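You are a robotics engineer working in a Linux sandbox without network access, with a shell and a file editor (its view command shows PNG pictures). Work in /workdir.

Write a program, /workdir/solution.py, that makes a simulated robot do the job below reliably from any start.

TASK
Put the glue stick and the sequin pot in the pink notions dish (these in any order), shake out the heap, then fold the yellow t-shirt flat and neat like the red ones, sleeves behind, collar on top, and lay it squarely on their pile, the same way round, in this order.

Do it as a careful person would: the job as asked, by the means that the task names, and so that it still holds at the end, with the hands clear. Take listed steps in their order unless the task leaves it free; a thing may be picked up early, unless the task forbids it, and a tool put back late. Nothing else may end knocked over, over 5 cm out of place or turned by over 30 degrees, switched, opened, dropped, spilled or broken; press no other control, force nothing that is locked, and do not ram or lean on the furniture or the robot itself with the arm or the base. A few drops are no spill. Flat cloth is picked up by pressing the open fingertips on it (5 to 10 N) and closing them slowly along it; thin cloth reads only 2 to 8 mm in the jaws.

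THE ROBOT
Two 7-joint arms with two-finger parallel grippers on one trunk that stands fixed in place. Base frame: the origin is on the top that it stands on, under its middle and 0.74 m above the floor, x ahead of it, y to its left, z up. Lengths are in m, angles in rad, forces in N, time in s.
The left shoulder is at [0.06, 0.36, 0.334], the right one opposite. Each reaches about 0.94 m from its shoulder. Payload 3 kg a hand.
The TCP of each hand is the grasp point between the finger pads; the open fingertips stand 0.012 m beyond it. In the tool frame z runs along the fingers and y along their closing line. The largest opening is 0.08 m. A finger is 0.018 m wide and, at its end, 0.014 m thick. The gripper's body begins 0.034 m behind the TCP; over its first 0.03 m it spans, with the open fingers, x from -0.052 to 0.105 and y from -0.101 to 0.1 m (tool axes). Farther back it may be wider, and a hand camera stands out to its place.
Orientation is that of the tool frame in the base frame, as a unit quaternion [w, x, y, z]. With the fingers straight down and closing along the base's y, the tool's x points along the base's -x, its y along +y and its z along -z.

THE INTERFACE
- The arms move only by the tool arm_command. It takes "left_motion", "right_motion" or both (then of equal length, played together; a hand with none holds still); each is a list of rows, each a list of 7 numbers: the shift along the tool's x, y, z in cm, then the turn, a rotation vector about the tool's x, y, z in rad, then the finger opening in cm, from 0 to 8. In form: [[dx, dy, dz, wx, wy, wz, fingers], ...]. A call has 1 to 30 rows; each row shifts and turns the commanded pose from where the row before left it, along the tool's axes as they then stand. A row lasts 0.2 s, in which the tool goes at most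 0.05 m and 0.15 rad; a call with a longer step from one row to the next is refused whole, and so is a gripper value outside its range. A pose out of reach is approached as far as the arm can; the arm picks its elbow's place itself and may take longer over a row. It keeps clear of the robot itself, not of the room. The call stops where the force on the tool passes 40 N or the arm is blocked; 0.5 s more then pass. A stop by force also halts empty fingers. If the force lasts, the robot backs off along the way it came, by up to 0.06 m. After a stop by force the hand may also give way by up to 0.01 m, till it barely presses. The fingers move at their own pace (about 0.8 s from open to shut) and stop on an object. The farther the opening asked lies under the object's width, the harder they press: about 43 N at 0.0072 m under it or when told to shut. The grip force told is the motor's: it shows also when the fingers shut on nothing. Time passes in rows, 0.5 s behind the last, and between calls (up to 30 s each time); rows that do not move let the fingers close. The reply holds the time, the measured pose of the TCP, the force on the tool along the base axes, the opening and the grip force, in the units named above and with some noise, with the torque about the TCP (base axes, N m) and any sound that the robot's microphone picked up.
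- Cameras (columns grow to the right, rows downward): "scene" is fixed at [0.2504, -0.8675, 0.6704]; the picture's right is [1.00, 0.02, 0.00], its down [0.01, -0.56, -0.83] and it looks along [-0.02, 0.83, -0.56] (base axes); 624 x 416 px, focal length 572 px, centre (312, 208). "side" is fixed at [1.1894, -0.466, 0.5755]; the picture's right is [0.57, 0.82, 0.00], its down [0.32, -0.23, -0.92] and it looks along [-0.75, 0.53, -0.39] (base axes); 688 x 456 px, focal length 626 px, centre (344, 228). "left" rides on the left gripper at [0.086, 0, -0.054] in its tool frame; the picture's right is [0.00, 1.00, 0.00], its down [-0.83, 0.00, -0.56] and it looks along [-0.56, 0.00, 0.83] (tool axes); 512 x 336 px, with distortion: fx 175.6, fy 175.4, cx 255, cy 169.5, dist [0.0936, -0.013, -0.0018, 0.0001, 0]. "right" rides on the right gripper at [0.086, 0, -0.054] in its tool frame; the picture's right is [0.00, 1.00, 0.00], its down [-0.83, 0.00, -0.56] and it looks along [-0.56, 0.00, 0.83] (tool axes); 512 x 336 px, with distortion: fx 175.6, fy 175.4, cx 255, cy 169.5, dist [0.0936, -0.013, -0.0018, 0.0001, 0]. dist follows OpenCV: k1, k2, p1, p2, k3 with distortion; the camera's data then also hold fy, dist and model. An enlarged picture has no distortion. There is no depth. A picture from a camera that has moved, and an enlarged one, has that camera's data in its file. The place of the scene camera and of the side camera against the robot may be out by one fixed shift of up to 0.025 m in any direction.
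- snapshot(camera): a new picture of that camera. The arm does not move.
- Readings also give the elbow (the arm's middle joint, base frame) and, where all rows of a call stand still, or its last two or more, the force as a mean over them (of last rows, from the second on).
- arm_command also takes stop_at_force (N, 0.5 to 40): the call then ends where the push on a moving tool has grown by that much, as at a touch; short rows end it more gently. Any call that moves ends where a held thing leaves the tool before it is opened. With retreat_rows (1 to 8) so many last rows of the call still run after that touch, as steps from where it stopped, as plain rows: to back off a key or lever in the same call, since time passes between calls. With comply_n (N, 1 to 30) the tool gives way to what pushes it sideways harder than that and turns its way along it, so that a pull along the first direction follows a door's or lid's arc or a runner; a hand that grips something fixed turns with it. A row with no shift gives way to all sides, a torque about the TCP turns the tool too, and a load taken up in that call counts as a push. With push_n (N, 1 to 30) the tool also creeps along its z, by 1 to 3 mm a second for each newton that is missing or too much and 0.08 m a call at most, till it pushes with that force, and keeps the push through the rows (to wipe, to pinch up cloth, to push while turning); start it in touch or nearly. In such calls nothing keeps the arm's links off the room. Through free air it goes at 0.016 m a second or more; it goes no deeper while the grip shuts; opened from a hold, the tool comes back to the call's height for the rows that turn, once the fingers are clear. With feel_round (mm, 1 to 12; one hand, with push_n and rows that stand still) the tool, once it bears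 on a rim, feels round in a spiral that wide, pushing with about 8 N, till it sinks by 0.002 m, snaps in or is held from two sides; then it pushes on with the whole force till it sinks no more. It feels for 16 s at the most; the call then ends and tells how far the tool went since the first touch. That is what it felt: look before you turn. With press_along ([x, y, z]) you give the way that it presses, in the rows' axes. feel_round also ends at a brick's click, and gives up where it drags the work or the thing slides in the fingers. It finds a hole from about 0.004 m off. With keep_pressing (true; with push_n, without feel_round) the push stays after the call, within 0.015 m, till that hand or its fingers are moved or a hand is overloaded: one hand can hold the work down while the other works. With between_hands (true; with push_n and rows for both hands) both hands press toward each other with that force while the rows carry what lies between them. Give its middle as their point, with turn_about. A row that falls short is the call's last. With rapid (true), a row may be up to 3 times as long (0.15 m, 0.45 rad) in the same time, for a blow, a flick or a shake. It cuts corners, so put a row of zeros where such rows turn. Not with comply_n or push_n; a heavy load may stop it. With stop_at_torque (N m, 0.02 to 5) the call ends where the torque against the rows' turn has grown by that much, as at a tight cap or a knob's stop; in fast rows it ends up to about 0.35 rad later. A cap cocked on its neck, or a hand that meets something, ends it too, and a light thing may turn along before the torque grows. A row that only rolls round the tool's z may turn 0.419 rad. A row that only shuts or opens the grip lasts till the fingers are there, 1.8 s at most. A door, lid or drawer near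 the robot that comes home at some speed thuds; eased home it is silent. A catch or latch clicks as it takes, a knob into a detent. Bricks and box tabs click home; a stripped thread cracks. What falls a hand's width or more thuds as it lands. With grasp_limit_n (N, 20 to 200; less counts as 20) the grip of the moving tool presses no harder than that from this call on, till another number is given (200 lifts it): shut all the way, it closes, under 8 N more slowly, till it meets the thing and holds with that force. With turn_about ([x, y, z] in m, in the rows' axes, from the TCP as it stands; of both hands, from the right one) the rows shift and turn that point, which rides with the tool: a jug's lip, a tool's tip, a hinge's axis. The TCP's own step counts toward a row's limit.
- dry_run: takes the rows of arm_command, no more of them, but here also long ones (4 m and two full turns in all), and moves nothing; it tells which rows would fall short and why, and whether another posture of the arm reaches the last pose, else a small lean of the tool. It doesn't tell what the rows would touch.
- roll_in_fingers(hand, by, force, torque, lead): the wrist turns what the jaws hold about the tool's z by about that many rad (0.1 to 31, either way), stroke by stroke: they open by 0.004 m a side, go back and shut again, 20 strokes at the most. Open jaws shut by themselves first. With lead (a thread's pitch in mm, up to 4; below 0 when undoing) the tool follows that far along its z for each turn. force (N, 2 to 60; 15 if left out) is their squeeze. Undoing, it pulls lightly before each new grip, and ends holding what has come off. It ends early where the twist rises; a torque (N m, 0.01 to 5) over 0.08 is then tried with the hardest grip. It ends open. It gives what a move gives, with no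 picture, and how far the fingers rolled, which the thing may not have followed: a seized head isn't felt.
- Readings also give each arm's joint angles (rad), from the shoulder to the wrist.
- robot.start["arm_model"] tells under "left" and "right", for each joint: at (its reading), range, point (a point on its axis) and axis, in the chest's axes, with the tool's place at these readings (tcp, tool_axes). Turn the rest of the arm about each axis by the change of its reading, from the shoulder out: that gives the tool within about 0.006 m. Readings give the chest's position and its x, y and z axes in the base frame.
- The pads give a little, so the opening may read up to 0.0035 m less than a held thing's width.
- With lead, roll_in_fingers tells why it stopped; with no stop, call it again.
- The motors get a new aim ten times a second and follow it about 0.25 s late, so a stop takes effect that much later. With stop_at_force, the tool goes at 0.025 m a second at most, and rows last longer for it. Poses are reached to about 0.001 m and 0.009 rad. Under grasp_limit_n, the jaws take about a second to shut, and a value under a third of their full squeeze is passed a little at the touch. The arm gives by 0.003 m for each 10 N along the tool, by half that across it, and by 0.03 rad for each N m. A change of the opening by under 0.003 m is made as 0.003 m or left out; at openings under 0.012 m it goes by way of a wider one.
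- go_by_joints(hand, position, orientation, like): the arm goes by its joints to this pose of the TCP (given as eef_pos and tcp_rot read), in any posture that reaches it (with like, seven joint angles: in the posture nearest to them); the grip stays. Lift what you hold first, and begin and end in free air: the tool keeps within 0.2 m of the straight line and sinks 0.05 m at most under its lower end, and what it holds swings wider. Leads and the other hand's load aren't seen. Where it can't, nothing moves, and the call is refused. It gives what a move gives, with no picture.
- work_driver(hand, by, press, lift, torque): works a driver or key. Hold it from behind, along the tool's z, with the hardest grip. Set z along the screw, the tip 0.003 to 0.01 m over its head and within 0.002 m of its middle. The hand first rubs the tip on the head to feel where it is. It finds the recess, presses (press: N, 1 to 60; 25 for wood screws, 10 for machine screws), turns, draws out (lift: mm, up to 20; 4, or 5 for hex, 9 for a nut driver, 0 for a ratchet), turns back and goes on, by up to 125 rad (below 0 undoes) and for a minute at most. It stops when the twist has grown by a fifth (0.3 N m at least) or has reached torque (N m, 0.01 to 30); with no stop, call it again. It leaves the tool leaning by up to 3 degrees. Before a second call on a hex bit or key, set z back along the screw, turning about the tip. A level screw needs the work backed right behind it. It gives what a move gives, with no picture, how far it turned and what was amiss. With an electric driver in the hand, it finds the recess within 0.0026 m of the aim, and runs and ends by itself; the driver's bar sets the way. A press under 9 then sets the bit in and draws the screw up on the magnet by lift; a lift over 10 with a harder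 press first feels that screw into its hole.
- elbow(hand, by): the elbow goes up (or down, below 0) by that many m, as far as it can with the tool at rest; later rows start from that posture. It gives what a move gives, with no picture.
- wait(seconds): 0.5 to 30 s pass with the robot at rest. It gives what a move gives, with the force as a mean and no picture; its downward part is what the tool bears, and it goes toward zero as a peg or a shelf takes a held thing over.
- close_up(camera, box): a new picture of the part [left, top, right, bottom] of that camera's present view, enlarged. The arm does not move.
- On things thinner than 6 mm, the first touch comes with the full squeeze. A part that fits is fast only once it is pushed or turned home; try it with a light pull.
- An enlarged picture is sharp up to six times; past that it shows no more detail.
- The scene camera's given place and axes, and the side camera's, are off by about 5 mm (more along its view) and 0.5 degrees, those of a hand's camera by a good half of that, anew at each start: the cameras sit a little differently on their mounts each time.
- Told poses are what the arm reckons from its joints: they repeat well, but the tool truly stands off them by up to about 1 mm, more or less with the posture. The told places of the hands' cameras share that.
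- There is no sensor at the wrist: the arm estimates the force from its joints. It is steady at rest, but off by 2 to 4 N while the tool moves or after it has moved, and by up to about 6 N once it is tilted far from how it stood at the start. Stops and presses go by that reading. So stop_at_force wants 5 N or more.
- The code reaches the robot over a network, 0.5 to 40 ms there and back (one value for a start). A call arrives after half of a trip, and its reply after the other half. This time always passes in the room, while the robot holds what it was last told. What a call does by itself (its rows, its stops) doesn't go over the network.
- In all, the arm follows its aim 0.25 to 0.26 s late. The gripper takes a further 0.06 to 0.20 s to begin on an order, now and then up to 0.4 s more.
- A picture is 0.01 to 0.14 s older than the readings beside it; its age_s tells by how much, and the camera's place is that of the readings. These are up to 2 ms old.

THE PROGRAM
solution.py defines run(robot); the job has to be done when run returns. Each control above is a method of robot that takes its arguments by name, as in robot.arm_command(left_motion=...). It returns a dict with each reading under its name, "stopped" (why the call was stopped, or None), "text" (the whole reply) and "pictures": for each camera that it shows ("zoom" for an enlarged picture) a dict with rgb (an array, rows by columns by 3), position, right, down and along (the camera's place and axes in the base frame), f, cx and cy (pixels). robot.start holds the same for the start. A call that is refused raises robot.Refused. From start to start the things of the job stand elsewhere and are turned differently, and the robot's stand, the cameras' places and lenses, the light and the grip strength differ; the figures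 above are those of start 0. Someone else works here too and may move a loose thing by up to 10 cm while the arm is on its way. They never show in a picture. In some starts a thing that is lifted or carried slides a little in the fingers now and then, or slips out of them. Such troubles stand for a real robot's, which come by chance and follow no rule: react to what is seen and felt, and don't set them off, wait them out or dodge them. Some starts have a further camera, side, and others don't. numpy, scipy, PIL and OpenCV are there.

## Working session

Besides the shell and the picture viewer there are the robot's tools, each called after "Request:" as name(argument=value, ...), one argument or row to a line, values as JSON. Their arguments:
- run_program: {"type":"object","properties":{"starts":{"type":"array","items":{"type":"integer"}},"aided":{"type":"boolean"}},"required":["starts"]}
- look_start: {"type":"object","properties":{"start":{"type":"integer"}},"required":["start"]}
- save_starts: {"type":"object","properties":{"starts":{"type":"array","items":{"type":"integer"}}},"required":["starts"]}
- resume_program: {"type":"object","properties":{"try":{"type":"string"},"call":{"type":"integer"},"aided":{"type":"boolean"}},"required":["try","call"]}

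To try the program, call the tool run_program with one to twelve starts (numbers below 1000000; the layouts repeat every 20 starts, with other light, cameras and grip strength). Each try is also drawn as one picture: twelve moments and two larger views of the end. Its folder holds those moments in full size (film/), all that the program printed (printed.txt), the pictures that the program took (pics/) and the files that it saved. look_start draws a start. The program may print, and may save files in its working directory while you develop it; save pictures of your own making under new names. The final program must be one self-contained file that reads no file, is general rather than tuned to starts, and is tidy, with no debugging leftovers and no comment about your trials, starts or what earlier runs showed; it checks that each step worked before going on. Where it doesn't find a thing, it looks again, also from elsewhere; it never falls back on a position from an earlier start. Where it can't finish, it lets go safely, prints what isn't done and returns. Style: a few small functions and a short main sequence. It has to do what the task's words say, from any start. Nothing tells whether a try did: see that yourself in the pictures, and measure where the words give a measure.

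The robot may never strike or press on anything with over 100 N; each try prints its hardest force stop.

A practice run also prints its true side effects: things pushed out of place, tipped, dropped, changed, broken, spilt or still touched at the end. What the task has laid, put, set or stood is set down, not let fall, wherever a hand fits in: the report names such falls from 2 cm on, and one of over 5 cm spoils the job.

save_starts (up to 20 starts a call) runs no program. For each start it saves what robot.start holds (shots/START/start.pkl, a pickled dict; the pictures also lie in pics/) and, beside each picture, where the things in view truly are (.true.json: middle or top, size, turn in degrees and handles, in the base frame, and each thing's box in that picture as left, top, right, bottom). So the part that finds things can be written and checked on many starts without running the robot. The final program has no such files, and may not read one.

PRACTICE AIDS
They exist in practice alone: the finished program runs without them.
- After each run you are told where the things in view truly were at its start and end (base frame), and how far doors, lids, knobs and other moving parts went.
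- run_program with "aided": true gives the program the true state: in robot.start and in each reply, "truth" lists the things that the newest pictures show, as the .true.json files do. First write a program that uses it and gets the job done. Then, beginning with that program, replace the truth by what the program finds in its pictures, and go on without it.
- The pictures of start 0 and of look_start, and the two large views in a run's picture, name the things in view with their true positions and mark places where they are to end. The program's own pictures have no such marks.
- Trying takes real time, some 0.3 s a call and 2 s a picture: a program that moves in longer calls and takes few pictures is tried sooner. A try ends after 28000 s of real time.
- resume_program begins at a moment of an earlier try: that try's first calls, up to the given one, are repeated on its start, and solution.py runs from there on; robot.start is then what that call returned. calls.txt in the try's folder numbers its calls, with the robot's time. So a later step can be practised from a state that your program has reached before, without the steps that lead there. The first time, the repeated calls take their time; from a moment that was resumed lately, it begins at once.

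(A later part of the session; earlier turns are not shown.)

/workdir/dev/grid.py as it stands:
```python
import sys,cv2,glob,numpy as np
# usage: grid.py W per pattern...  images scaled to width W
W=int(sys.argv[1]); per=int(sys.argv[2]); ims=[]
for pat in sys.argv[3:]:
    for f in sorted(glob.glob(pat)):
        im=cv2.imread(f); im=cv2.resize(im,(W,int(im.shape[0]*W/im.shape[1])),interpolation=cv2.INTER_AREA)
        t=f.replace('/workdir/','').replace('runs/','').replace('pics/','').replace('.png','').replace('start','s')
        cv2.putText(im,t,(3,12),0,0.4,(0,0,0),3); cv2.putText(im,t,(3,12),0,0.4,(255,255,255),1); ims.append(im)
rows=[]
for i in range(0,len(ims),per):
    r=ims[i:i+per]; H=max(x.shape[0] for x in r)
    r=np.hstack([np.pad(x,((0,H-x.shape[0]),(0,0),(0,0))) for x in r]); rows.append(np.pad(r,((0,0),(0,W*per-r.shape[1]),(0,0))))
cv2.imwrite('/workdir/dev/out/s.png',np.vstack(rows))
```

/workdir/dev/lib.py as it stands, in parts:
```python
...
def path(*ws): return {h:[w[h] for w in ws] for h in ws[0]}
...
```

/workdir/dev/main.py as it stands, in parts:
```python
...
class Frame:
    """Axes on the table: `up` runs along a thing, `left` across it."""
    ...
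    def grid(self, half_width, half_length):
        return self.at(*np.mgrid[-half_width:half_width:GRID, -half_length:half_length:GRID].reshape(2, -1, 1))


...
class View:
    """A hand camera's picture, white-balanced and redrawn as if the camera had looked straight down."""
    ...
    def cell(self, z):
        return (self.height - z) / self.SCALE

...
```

```bash
cd /workdir && grep -h -B1 "pressed" runs/03[14]_*/log.txt | grep -v "^--" | grep pressed | awk '{for(i=1;i<=NF;i++) if($i=="dz") printf "%s/%s ", $(i+1), $(i+3)} END{print ""}' | fold -w 220 | head -20; sed -n '/> take_by_shoulders/,/< lay_on_pile/p' runs/034_start278/log.txt | cut -c1-210
```

```text
-1.9/5 -2.0/9 -2.8/1 -1.9/6 -2.6/2 -2.6/2 -2.6/3 -1.8/6 -1.9/6 -2.4/2 -2.2/2 -2.4/3 -2.8/2 -1.4/7 -0.7/6 -1.1/6 1.3/7 -2.1/2 -2.7/2 -2.8/5 -2.2/4 -2.1/2 -2.4/3 -2.1/4 -2.3/2 -2.7/1 -2.2/3 -1.4/6 -2.7/1 -2.2/3 -2.2/1 -2.1
/4 -1.6/6 -1.3/6 -1.7/7 2.3/7 -0.1/5 -1.8/2 -2.0/7 -2.0/5 -2.2/-1 -2.0/6 -2.1/4 -2.4/0 -2.2/5 -2.7/2 -2.2/2 -1.8/2 -1.3/6 -1.5/0 -2.7/2 -1.3/6 -0.3/4 -2.1/5 -2.7/-0 -2.7/1 -2.5/1 -2.9/2 -2.2/1 -0.5/6 -2.1/1 -2.2/2 -0.5/6
 -1.7/5 -2.4/3 -1.4/6 -2.1/1 -2.2/3 -1.5/0 -2.5/3 -2.5/-0 -2.4/5 -2.6/3 -2.2/3 -2.4/3 -2.5/4 -1.0/6 -1.3/5 -1.8/6 -0.0/8 -2.2/4 -2.9/-2 -3.5/1 0.6/5 -0.1/7 2.0/6 -1.2/6 -2.4/5 -2.8/2 -1.7/5 -2.9/0 -2.4/2 -2.5/0 -2.7/3 -2
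.4/1 -2.1/2 -3.0/0 -2.7/2 -2.5/-1 -1.7/4 -0.8/5 -2.3/5 -2.7/3 -2.2/3 -2.6/2 -2.3/4 -2.2/6 -2.4/5 -1.6/5 -2.1/3 -1.1/6 -0.8/5 -0.8/5 0.8/6 1.0/7 -1.3/6 -1.9/4 -2.3/2 -2.9/4 -2.3/1 -2.0/1 -2.6/2 -1.7/1 -2.6/4 -1.5/9 -1.3/5
 -2.3/3 -1.1/6 -2.3/3 -1.9/5 -2.1/5 -2.5/2 -2.4/1 -2.4/2 -2.3/2 -2.4/4 -2.5/1 -2.4/3 -2.7/3 -1.2/6 -1.5/4 0.5/6 -0.8/7 2.1/8 -2.6/1 -3.0/2 -2.9/0 -2.2/2 -2.8/5 -2.8/2 -2.6/5 -2.5/1 -1.2/6 -2.3/2 -2.4/4 -2.5/3 -2.2/3 -1.4
/4 -1.5/6 -1.9/7 -0.8/7 -2.2/3 -2.1/5 -2.6/3 -2.3/6 -2.6/1 -2.4/4 -2.2/1 -2.1/3 -2.3/5 -0.6/5 -0.7/5 -1.8/6 -2.6/5 -1.0/6 -2.3/4 -2.0/4 -2.8/3 -1.9/3 -2.4/0 -2.2/-0 -1.2/0 -2.2/1 -0.7/6 2.2/6 -2.3/3 -2.2/-1 -2.4/7 -0.1/5
 -3.2/1 -1.3/7 -2.6/4 -2.4/2 -2.5/5 -2.5/3 -2.3/3 -2.2/2 -2.3/0 -2.4/3 -2.4/4 -0.0/6 0.6/6 44.8/5 44.7/5 44.0/6 47.3/5 39.5/7 40.7/6 -2.1/8 -2.6/6 -2.2/5 -2.1/2 -2.2/-0 -2.2/6 -0.1/5 -2.4/3 -2.3/3 -0.9/6 -0.8/5 46.0/5 44
.4/6 48.6/7 47.8/5 39.2/8 40.9/5 -2.4/3 -1.3/6 -2.2/4 -2.5/4 -2.6/4 -2.4/3 -2.2/1 -2.5/3 -2.1/3 -0.2/7 -0.5/5 45.3/5 45.5/6 44.7/6 48.5/5 40.7/8 40.6/6 -0.6/5 1.3/7 -2.2/3 -2.0/5 -2.5/7 -1.2/5 -2.7/8 -1.7/5 -1.5/6 -2.5/4
 0.1/6 -2.8/4 -2.3/7 -1.2/6 -2.8/3 -1.6/6 0.6/6 -2.2/4 2.1/6 -2.5/5 -2.4/3 -1.2/5 -1.9/6 -2.4/3 -3.2/3 -1.8/3 -2.4/4 -2.6/2 -2.1/6 -2.7/5 -2.4/5 34.7/4 35.2/3 34.7/3 34.6/3 -2.1/4 -1.6/5 35.0/4 35.4/3 34.8/4 35.1/6 34.9/
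3 -1.0/6 0.8/8 -1.5/5 -2.1/0 -2.8/0 -2.8/2 -2.7/2 -2.1/1 -2.1/3 -2.8/2 -2.3/4 -2.1/7 -2.4/0 -1.1/6 -2.6/1 -2.3/-0 -2.4/2 -1.4/6 -1.8/5 -2.5/6 -2.1/2 -2.7/6 -2.4/1 -1.7/-0 -2.4/2 -1.5/1 -2.1/0 -2.2/2 -1.4/7 -0.9/4 45.7/5 
42.6/6 47.9/5 44.6/5 39.4/6 39.9/8 -2.6/2 -3.5/1 -3.1/2 -2.8/1 -2.1/2 -2.8/2 -2.7/4 -2.5/0 -3.0/1 -1.7/7 -1.4/6 44.8/6 43.3/5 45.7/5 45.5/6 39.2/6 40.0/5 -0.0/5 1.5/6 -2.4/3 -2.1/1 -2.8/2 -2.3/2 -2.6/4 -2.9/1 -2.8/4 -2.3
/3 -2.2/3 -2.5/2 -2.1/3 -2.3/6 -2.6/3 -1.6/6 -0.8/6 44.3/7 43.9/6 47.0/5 45.4/6 40.5/5 40.3/7 -0.8/6 1.7/7 -2.4/2 -2.3/3 -1.0/6 -1.6/6 -0.7/6 0.6/6 -2.5/1 -2.6/4 -1.3/7 -2.1/4 -2.9/3 -2.0/6 -2.4/0 -2.6/3 -2.7/1 -2.0/6 -2
.5/2 -2.8/1 -0.3/6 1.9/6 -1.1/6 -2.7/1 -1.4/7 -2.3/5 -2.7/2 -1.7/6 -2.4/2 -2.1/3 -2.1/5 -1.8/5 -2.3/0 -1.4/5 -1.8/5 -2.3/3 -1.4/5 -0.5/5 45.5/5 42.7/7 45.7/5 45.0/6 40.0/6 38.8/7 -1.3/6 -1.0/6 -0.9/7 -2.1/3 -2.6/3 -2.1/4
 -3.0/2 -2.2/5 -2.7/2 -2.3/3 -1.5/1 -1.3/6 -1.3/5 -1.5/7 -0.5/6 -1.6/6 -1.0/6 43.6/6 41.6/7 49.0/5 44.4/6 40.9/6 38.7/8 
> take_by_shoulders at #172 ( pts)
> draw_nearer at #172 ( pts 0.100)
   #173 n13 t319 l [0.562, 0.293, 0.018] g39.6 F[0, 1, 4] q[0.3, 0.5, -0.2, 2.3, 0.3, 0.3, 0.1]
   #174 n1 t320 l [0.562, 0.293, 0.017] g39.6 F[2, 1, 3] q[0.3, 0.5, -0.2, 2.3, 0.3, 0.3, 0.1]
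   #175 n1 t320 l [0.562, 0.293, 0.016] g39.6 F[2, -1, 5] q[0.3, 0.5, -0.2, 2.3, 0.3, 0.3, 0.1]
  pressed l lean 0.00 dz -1.3 F 5
   #176 n1 t322 l [0.563, 0.294, 0.016] g4.2 F[1, -1, 4] q[0.3, 0.5, -0.2, 2.3, 0.3, 0.3, 0.1]
  pinch True [4.2]
   #177 n7 t324 l [0.576, 0.195, 0.028] g4.2 F[2, 0, 0] q[0.5, 0.6, -0.2, 2.2, 0.2, 0.4, 0.3]
   #178 n1 t325 l [0.577, 0.194, 0.028] g49.9 F[2, 0, 0] q[0.5, 0.6, -0.2, 2.2, 0.2, 0.4, 0.3]
   #179 n3 t326 l [0.578, 0.18, 0.118] g49.9 F[2, -1, 2] q[0.6, 0.4, -0.2, 2.2, 0.1, 0.6, 0.4]
< draw_nearer None
   #180 n10 t329 l [0.408, 0.356, 0.469] g80.1 F[0, -1, 0] q[0.5, -0.5, -0.4, 2.1, -0.1, 1.8, 0.2]
look 13 at #181 print 0.0000
< is_strip True
   #182 n20 t335 l [0.648, 0.331, 0.02] g49.9 F[2, -1, 2] q[0.4, 0.7, -0.4, 1.9, 0.9, 0.8, -2.4] r [0.626, 0.182, 0.018] g50.2 F[1, -1, 3] q[0.7, 1.2, 0.1, 0.9, -0.2, 1.0, -0.6]
   #183 n1 t336 l [0.648, 0.331, 0.018] g49.9 F[2, -2, 3] q[0.4, 0.7, -0.4, 1.9, 0.9, 0.8, -2.4] r [0.626, 0.182, 0.017] g50.2 F[1, -1, 4] q[0.7, 1.2, 0.1, 0.9, -0.2, 1.0, -0.6]
   #184 n1 t336 l [0.648, 0.33, 0.018] g49.7 F[3, 0, 4] q[0.4, 0.7, -0.4, 1.9, 0.9, 0.8, -2.4] r [0.626, 0.183, 0.017] g50.2 F[1, -1, 6] q[0.7, 1.3, 0.1, 0.9, -0.2, 1.0, -0.6]
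   #185 n1 t337 l [0.648, 0.33, 0.018] g49.9 F[1, 1, 7] q[0.3, 0.7, -0.3, 1.9, 0.8, 0.7, -2.3] r [0.626, 0.182, 0.017] g50.2 F[1, 0, 6] q[0.7, 1.2, 0.1, 0.9, -0.2, 1.0, -0.6]
  pressed l lean 0.30 dz -1.5 F 7 r lean 0.01 dz -0.5 F 6
   #186 n1 t339 l [0.647, 0.33, 0.016] g0.0 F[1, 0, 2] q[0.3, 0.7, -0.3, 1.9, 0.8, 0.7, -2.3] r [0.628, 0.182, 0.017] g6.2 F[5, 1, 5] q[0.7, 1.2, 0.1, 0.9, -0.2, 1.0, -0.6]
   #187 n1 t340 l [0.647, 0.33, 0.019] g0.0 F[1, 1, 1] q[0.3, 0.7, -0.3, 1.9, 0.8, 0.7, -2.3] r [0.628, 0.182, 0.019] g5.9 F[5, 1, 1] q[0.7, 1.2, 0.1, 0.9, -0.2, 1.0, -0.6]
   #188 n1 t342 l [0.647, 0.33, 0.019] g49.7 F[1, 0, 1] q[0.3, 0.7, -0.3, 1.9, 0.8, 0.7, -2.3] r [0.626, 0.182, 0.018] g50.2 F[3, 0, 1] q[0.7, 1.2, 0.1, 0.9, -0.2, 1.0, -0.6]
   #189 n3 t343 l [0.648, 0.33, 0.109] g49.9 F[-1, 1, 0] q[0.3, 0.5, -0.4, 2.0, 0.7, 0.8, -2.2] r [0.625, 0.183, 0.108] g50.4 F[1, -2, 0] q[0.7, 1.1, 0.2, 1.0, -0.2, 1.1, -0.6]
  pinch False [49.9, 50.4]
   #190 n19 t347 r [0.363, -0.499, 0.423] g80.1 F[0, 0, -1] q[0.0, -0.8, -0.3, 2.5, -0.2, 1.4, -0.5]
   #191 n14 t351 l [0.438, 0.29, 0.471] g79.9 F[1, 0, 3] q[0.5, -0.4, -0.3, 2.0, -0.1, 1.8, 0.1]
look 14 at #192 print 0.0000
< is_strip True
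   #193 n20 t356 l [0.644, 0.319, 0.018] g49.9 F[0, 0, 3] q[-0.1, 0.7, 0.1, 2.0, 0.4, 0.6, -2.1] r [0.625, 0.189, 0.017] g50.2 F[0, -2, 4] q[0.7, 1.3, 0.1, 0.9, -0.1, 1.0, -0.6]
   #194 n1 t357 l [0.644, 0.32, 0.018] g49.9 F[-1, 0, 5] q[-0.1, 0.7, 0.1, 2.0, 0.4, 0.6, -2.1] r [0.625, 0.189, 0.017] g50.2 F[0, -2, 4] q[0.7, 1.3, 0.1, 0.9, -0.1, 1.0, -0.6]
   #195 n1 t358 l [0.644, 0.319, 0.018] g49.9 F[-1, 1, 6] q[-0.1, 0.7, 0.1, 2.0, 0.4, 0.6, -2.1] r [0.625, 0.189, 0.017] g50.2 F[0, -3, 6] q[0.7, 1.3, 0.1, 0.9, -0.1, 1.0, -0.6]
  pressed l lean 0.30 dz -1.6 F 6 r lean 0.03 dz -1.0 F 6
   #196 n1 t363 l [0.644, 0.319, 0.017] g2.0 F[-2, -1, 4] q[-0.1, 0.7, 0.1, 2.0, 0.4, 0.6, -2.1] r [0.628, 0.189, 0.018] g6.2 F[4, -1, 5] q[0.7, 1.3, 0.1, 0.9, -0.1, 1.0, -0.6]
  pinch True [2.0, 6.2]
< take_by_shoulders F(0.276,0.319,-10)
> lay_on_pile at #196 ()
   #197 n30 t370 l [0.307, 0.09, 0.512] g2.0 F[3, 1, 0] q[-0.1, -0.8, 0.5, 2.3, 0.7, 1.6, -1.5] r [0.282, -0.045, 0.51] g5.1 F[1, -2, 0] q[0.8, -0.5, 0.1, 2.1, 0.1, 1.5, -0.5]
   #198 n2 t371 l [0.307, 0.09, 0.512] g2.0 F[2, 1, 0] q[-0.1, -0.8, 0.5, 2.3, 0.7, 1.6, -1.5] r [0.282, -0.045, 0.51] g5.1 F[1, -2, 0] q[0.8, -0.5, 0.1, 2.1, 0.1, 1.5, -0.5]
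   #199 n25 t379 l [0.334, 0.083, 0.108] g2.0 F[1, 0, 3] q[2.2, -0.7, -1.8, 2.7, -1.9, 0.4, 0.4] r [0.311, -0.055, 0.108] g5.1 F[2, 0, 1] q[0.7, 0.0, 0.1, 2.7, -0.9, 0.3, 0.3]
   #200 n1 t380 l [0.334, 0.083, 0.107] g39.8 F[1, 0, 4] q[2.2, -0.7, -1.8, 2.7, -2.0, 0.4, 0.4] r [0.311, -0.054, 0.107] g40.0 F[2, 0, 1] q[0.7, 0.0, 0.1, 2.7, -0.9, 0.3, 0.3]
   #201 n1 t381 l [0.317, 0.087, 0.107] g39.8 F[2, 0, 2] q[2.2, -0.7, -1.8, 2.8, -1.9, 0.4, 0.3] r [0.292, -0.051, 0.107] g40.0 F[2, 0, 1] q[0.7, 0.0, 0.1, 2.8, -0.8, 0.3, 0.3]
   #202 n8 t383 l [0.436, 0.125, 0.302] g39.8 F[-1, 0, 0] q[1.8, -1.0, -1.2, 2.5, -0.8, 1.1, -0.7] r [0.39, -0.129, 0.302] g40.0 F[1, -1, 1] q[0.7, -0.4, -0.1, 2.6, -0.0, 1.0, -0.8]
< lay_on_pile True
```

```bash
cd /workdir && for d in runs/029_* runs/030_* runs/031_* runs/034_*; do echo -n "${d#runs/} "; awk '/> take_by_shoulders/{f=1} f&&/pressed/{printf "(%s %s)", $4,$11} f&&/pinch /{printf "%s%s%s ", $2,$3,$4} /< take_by_shoulders/{f=0} /< lies_neatly/{printf "%s ", ($3=="True")?"+":"-"}' $d/log.txt; echo; done; grep -h "< draw_nearer\|> draw_nearer" runs/03*/log.txt | wc -l
```

```text
029_start120 True[4.8,4.9] + 
029_start128 True[4.8,4.0] + 
029_start133 True[6.4,4.3] + 
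029_start136 True[5.1,4.7] - 
029_start152 True[4.6,2.7] - 
029_start154 True[4.6,4.0] - 
029_start157 True[4.1,3.1] - 
029_start159 True[4.0,4.0] - 
029_start164 True[4.9,3.2] + 
029_start165 True[4.1,4.4] - 
029_start171 True[4.2,2.8] - 
029_start175 True[6.7,2.9] - 
030_start180 (0.20 0.20)True[4.0,3.6] + + (0.20 0.20)True[4.0,3.2] + 
030_start181 (0.20 0.20)True[6.6,5.2] + + 
030_start182 (0.20 0.20)True[6.6,4.1] + + 
030_start183 (0.20 0.31)True[3.8,4.0] - + (0.20 0.44)True[3.8,4.2] + 
030_start184 (0.20 0.20)True[4.1,4.4] + + (0.20 0.20)True[4.4,4.8] + 
030_start186 
030_start187 (0.20 0.20)True[4.7,4.5] + + (0.20 0.20)True[6.2,4.4] + 
030_start189 (0.20 0.20)True[4.3,5.2] + + (0.20 0.20)True[4.3,4.2] + 
030_start190 (0.20 0.20)True[4.9,4.2] + + (0.20 0.20)True[7.2,3.2] - 
030_start196 (0.20 0.20)True[4.3,8.2] + + 
030_start197 (0.20 0.20)True[4.4,4.4] - - (0.20 0.20)True[4.0,3.5] + 
030_start198 (0.20 0.28)True[4.6,3.4] + + (0.20 0.32)True[3.8,3.4] + 
031_start200 (0.45 0.15)True[7.1,6.4] + 
031_start204 (0.45 0.15)True[6.8,6.2] + 
031_start206 (0.45 0.49)True[4.7,3.6] - 
031_start217 (0.45 0.15)True[7.3,3.9] + 
031_start220 (0.35 0.00)True[5.2,5.2] + 
031_start224 (0.35 0.00)True[4.0,4.3] + 
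031_start237 (0.35 0.00)True[4.6,4.2] + 
031_start238 (0.35 0.40)True[4.4,4.1] + 
031_start240 (0.35 0.00)True[6.8,5.5] + 
031_start243 
031_start244 (0.35 0.00)True[4.4,4.0] + 
031_start257 (0.35 0.00)True[4.8,4.1] - 
034_start206 
034_start243 (0.30 0.25)True[6.1,4.5] + + 
034_start257 (0.30 0.00)True[6.2,3.8] + - 
034_start261 (0.30 0.00)True[7.2,4.2] + + 
034_start263 
034_start265 
034_start266 (0.30 0.47)True[4.3,4.0] - - 
034_start267 (0.30 0.01)True[6.7,4.1] + + 
034_start270 (0.30 0.00)True[4.9,3.4] - + 
034_start272 
034_start273 (0.30 0.00)True[4.4,6.0] + + 
034_start278 (0.00 )True[4.2] (0.30 0.01)False[49.9,50.4] (0.30 0.03)True[2.0,6.2] - + 
2
```

```bash
cd /workdir && python3 dev/grid.py 300 5 'runs/034_start278/top_0[89].png' 'runs/034_start278/top_1[0-4].png' 'runs/034_start266/top_0[7-9].png' 'runs/034_start266/top_1[0-4].png'
```

```text
(no output)
```

View /workdir/dev/out/s.png

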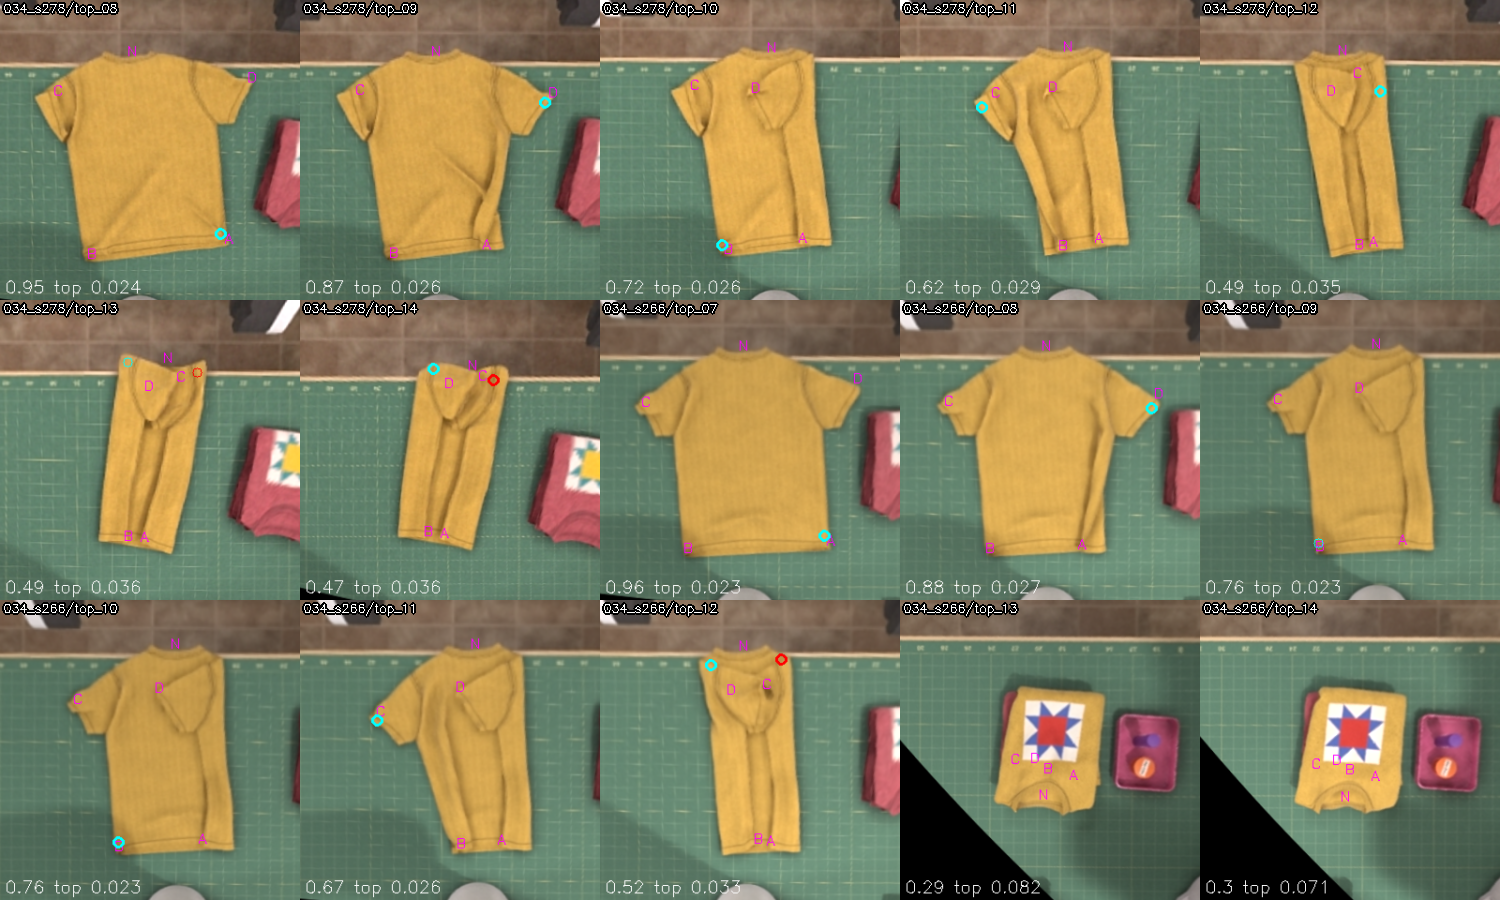

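```bash
cd /workdir && cat dev/t13.py | head -20; cat > dev/t20.py <<'E'
import sys; sys.path.insert(0,'/workdir/dev')
import main; from main import *
import glob,pickle,json
def load(f):
    j=json.load(open(f[:-4]+'.json')); j['rgb']=cv2.imread(f)[:,:,::-1]
    return j
for d in ('runs/034_start243','runs/034_start267','runs/034_start272'):
  f=sorted(glob.glob(d+'/end*.pkl')) 
  if not f: continue
  pic,g,o,u,T,r=pickle.load(open(f[-1],'rb'))
  for B in (255,275,290):
    main.BURNT_OUT=B; v=View(pic,g); pile=Frame(o,u); p=np.vstack([pile.grid(0.07,0.03)+0.06*pile.up, pile.grid(0.008,0.09)+0.07*pile.left])
    rc=np.round((p-v.foot)/v.cell(0.054)+360).astype(int); h=v.hsv[rc[:,0],rc[:,1]]
    print(d,B,np.round(g,2),np.round(np.percentile(h[:,0],[0,1,10,50,90,99,100]),1),np.round(np.percentile(h[:,1],[0,1,50]),2))
E
python3 dev/t20.py
```

```text
import sys,json,glob,cv2,numpy as np
sys.path.insert(0,'dev'); import importlib; import main as m
def load(f):
    j=json.load(open(f[:-4]+'.json')); j={k:(np.array(v) if isinstance(v,list) else v) for k,v in j.items()}; j['rgb']=cv2.imread(f)[:,:,::-1].copy(); return j
if __name__=='__main__':
    d=sys.argv[1]; fs=sorted(glob.glob(d+'/pics/*_left.png'))[1:]
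    g=m.white_balance(load(fs[0])['rgb']); print(g, load(fs[0]).keys())
    for f in fs[-7:]:
        v=m.View(load(f),g)
        for p in v.blobs('red',0.036,0.012,join=0.01):
            b,w,l=m.box_around(p); print(f[-12:],b.origin.round(3),round(w,3),round(l,3),[len(s) for s in v.blobs('yellow',0.042,0.0004)])
            r,c=np.round((b.origin+np.array([0.04,0])-v.foot)/v.cell(0.04)+360).astype(int); print('   star hsv',v.hsv[r,c], 'red', np.median(v.hsv[tuple(np.round((p-v.foot)/v.cell(0.036)+360).astype(int).T)],axis=0))
runs/034_start243 255 [0.76 0.8  0.82] [37.5 38.1 39.6 48.5 52.9 54.5 56. ] [0.44 0.51 0.55]
runs/034_start243 275 [0.76 0.8  0.82] [ 37.5  38.3  64.6 146.8 147.9 148.6 148.9] [0.39 0.48 0.91]
runs/034_start243 290 [0.76 0.8  0.82] [ 37.5  38.3  62.5 144.2 145.5 146.1 146.5] [0.39 0.48 0.84]
runs/034_start267 255 [1.24 1.24 1.21] [  3.2  29.3  38.5  39.2  39.5  39.7 357.5] [0.04 0.13 0.61]
runs/034_start267 275 [1.24 1.24 1.21] [  3.2  29.3  38.5  39.2  39.5  39.7 357.5] [0.04 0.13 0.61]
runs/034_start267 290 [1.24 1.24 1.21] [  3.2  29.3  38.5  39.2  39.5  39.7 357.5] [0.04 0.13 0.61]
```

```bash
cd /workdir && sed -i 's/(255,275,290)/(255.,275.,290.)/' dev/t20.py && python3 dev/t20.py; cat dev/t17.py
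```

```text
runs/034_start243 255.0 [0.76 0.8  0.82] [37.5 38.1 39.6 48.5 52.9 54.5 56. ] [0.44 0.51 0.55]
runs/034_start243 275.0 [0.76 0.8  0.82] [34.9 35.8 37.8 42.7 46.4 48.2 52.2] [0.45 0.53 0.58]
runs/034_start243 290.0 [0.76 0.8  0.82] [32.2 33.1 35.4 39.3 42.4 45.5 51.5] [0.46 0.54 0.6 ]
runs/034_start267 255.0 [1.24 1.24 1.21] [  3.2  29.3  38.5  39.2  39.5  39.7 357.5] [0.04 0.13 0.61]
runs/034_start267 275.0 [1.24 1.24 1.21] [  3.2  29.3  38.5  39.2  39.5  39.7 357.5] [0.04 0.13 0.61]
runs/034_start267 290.0 [1.24 1.24 1.21] [  3.2  29.3  38.5  39.2  39.5  39.7 357.5] [0.04 0.13 0.61]
import sys,glob,numpy as np,pickle
sys.path.insert(0,'dev'); import main as m; from t13 import load
from multiprocessing import Pool
def one(d):
    fs=sorted(glob.glob(d+'/pics/*_left.png'))[1:]; P=[load(f) for f in fs[:26]]+[load(f) for f in fs[-7:]]
    g0=m.white_balance(P[0]['rgb']).mean(); res={}
    for target in (None,0.75,0.65,1.6):
        k=1 if target is None else g0/target
        Q=[dict(p,rgb=np.clip(p['rgb']*k,0,255).astype(np.uint8)) for p in P]; g=m.white_balance(Q[0]['rgb'])
        V=[m.View(q,g) for q in Q]; mat=m.hull(np.vstack([v.blobs('green',0,0.1,thin=0.012)[0] for v in V[:3]]))
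        piles=[m.see_pile(v) for v in V]; pile=next(p for p in piles if p)
        def sh(v):
            c=m.see_shirt(v,pile); return None if c is None else np.r_[c.points.mean(0),len(c.points)*v.cell(.005)**2/10,c.print_area]
        def no(v,n):
            p=m.see_notion(v,n,mat); return None if p is None else m.box_around(p)[0].origin
        fr=lambda f:None if f is None else np.r_[f.origin,f.up*.1]
        res[target]=dict(pile=[fr(p) for p in piles],dish=[fr(m.see_dish(v)) for v in V],pot=[no(v,m.POT) for v in V],glue=[no(v,m.GLUE) for v in V],shirt=[sh(v) for v in V])
    out=d+' %.2f n:'%g0+str({k:sum(x is not None for x in v) for k,v in res[None].items()})
    for t in (0.75,0.65,1.6):
        out+='\n   %.2f '%t
        for k in res[None]:
            a,b=res[None][k],res[t][k]; lost=sum(x is not None and y is None for x,y in zip(a,b)); new=sum(x is None and y is not None for x,y in zip(a,b))
            e=[np.abs(x-y).max() for x,y in zip(a,b) if x is not None and y is not None] or [0]
            out+='%s -%d +%d e%.0f/%.0f | '%(k,lost,new,1000*np.median(e),1000*max(e))
    return out
if __name__=='__main__':
    if 1:
        for o in map(one,sys.argv[1:]): print(o,flush=True)
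```

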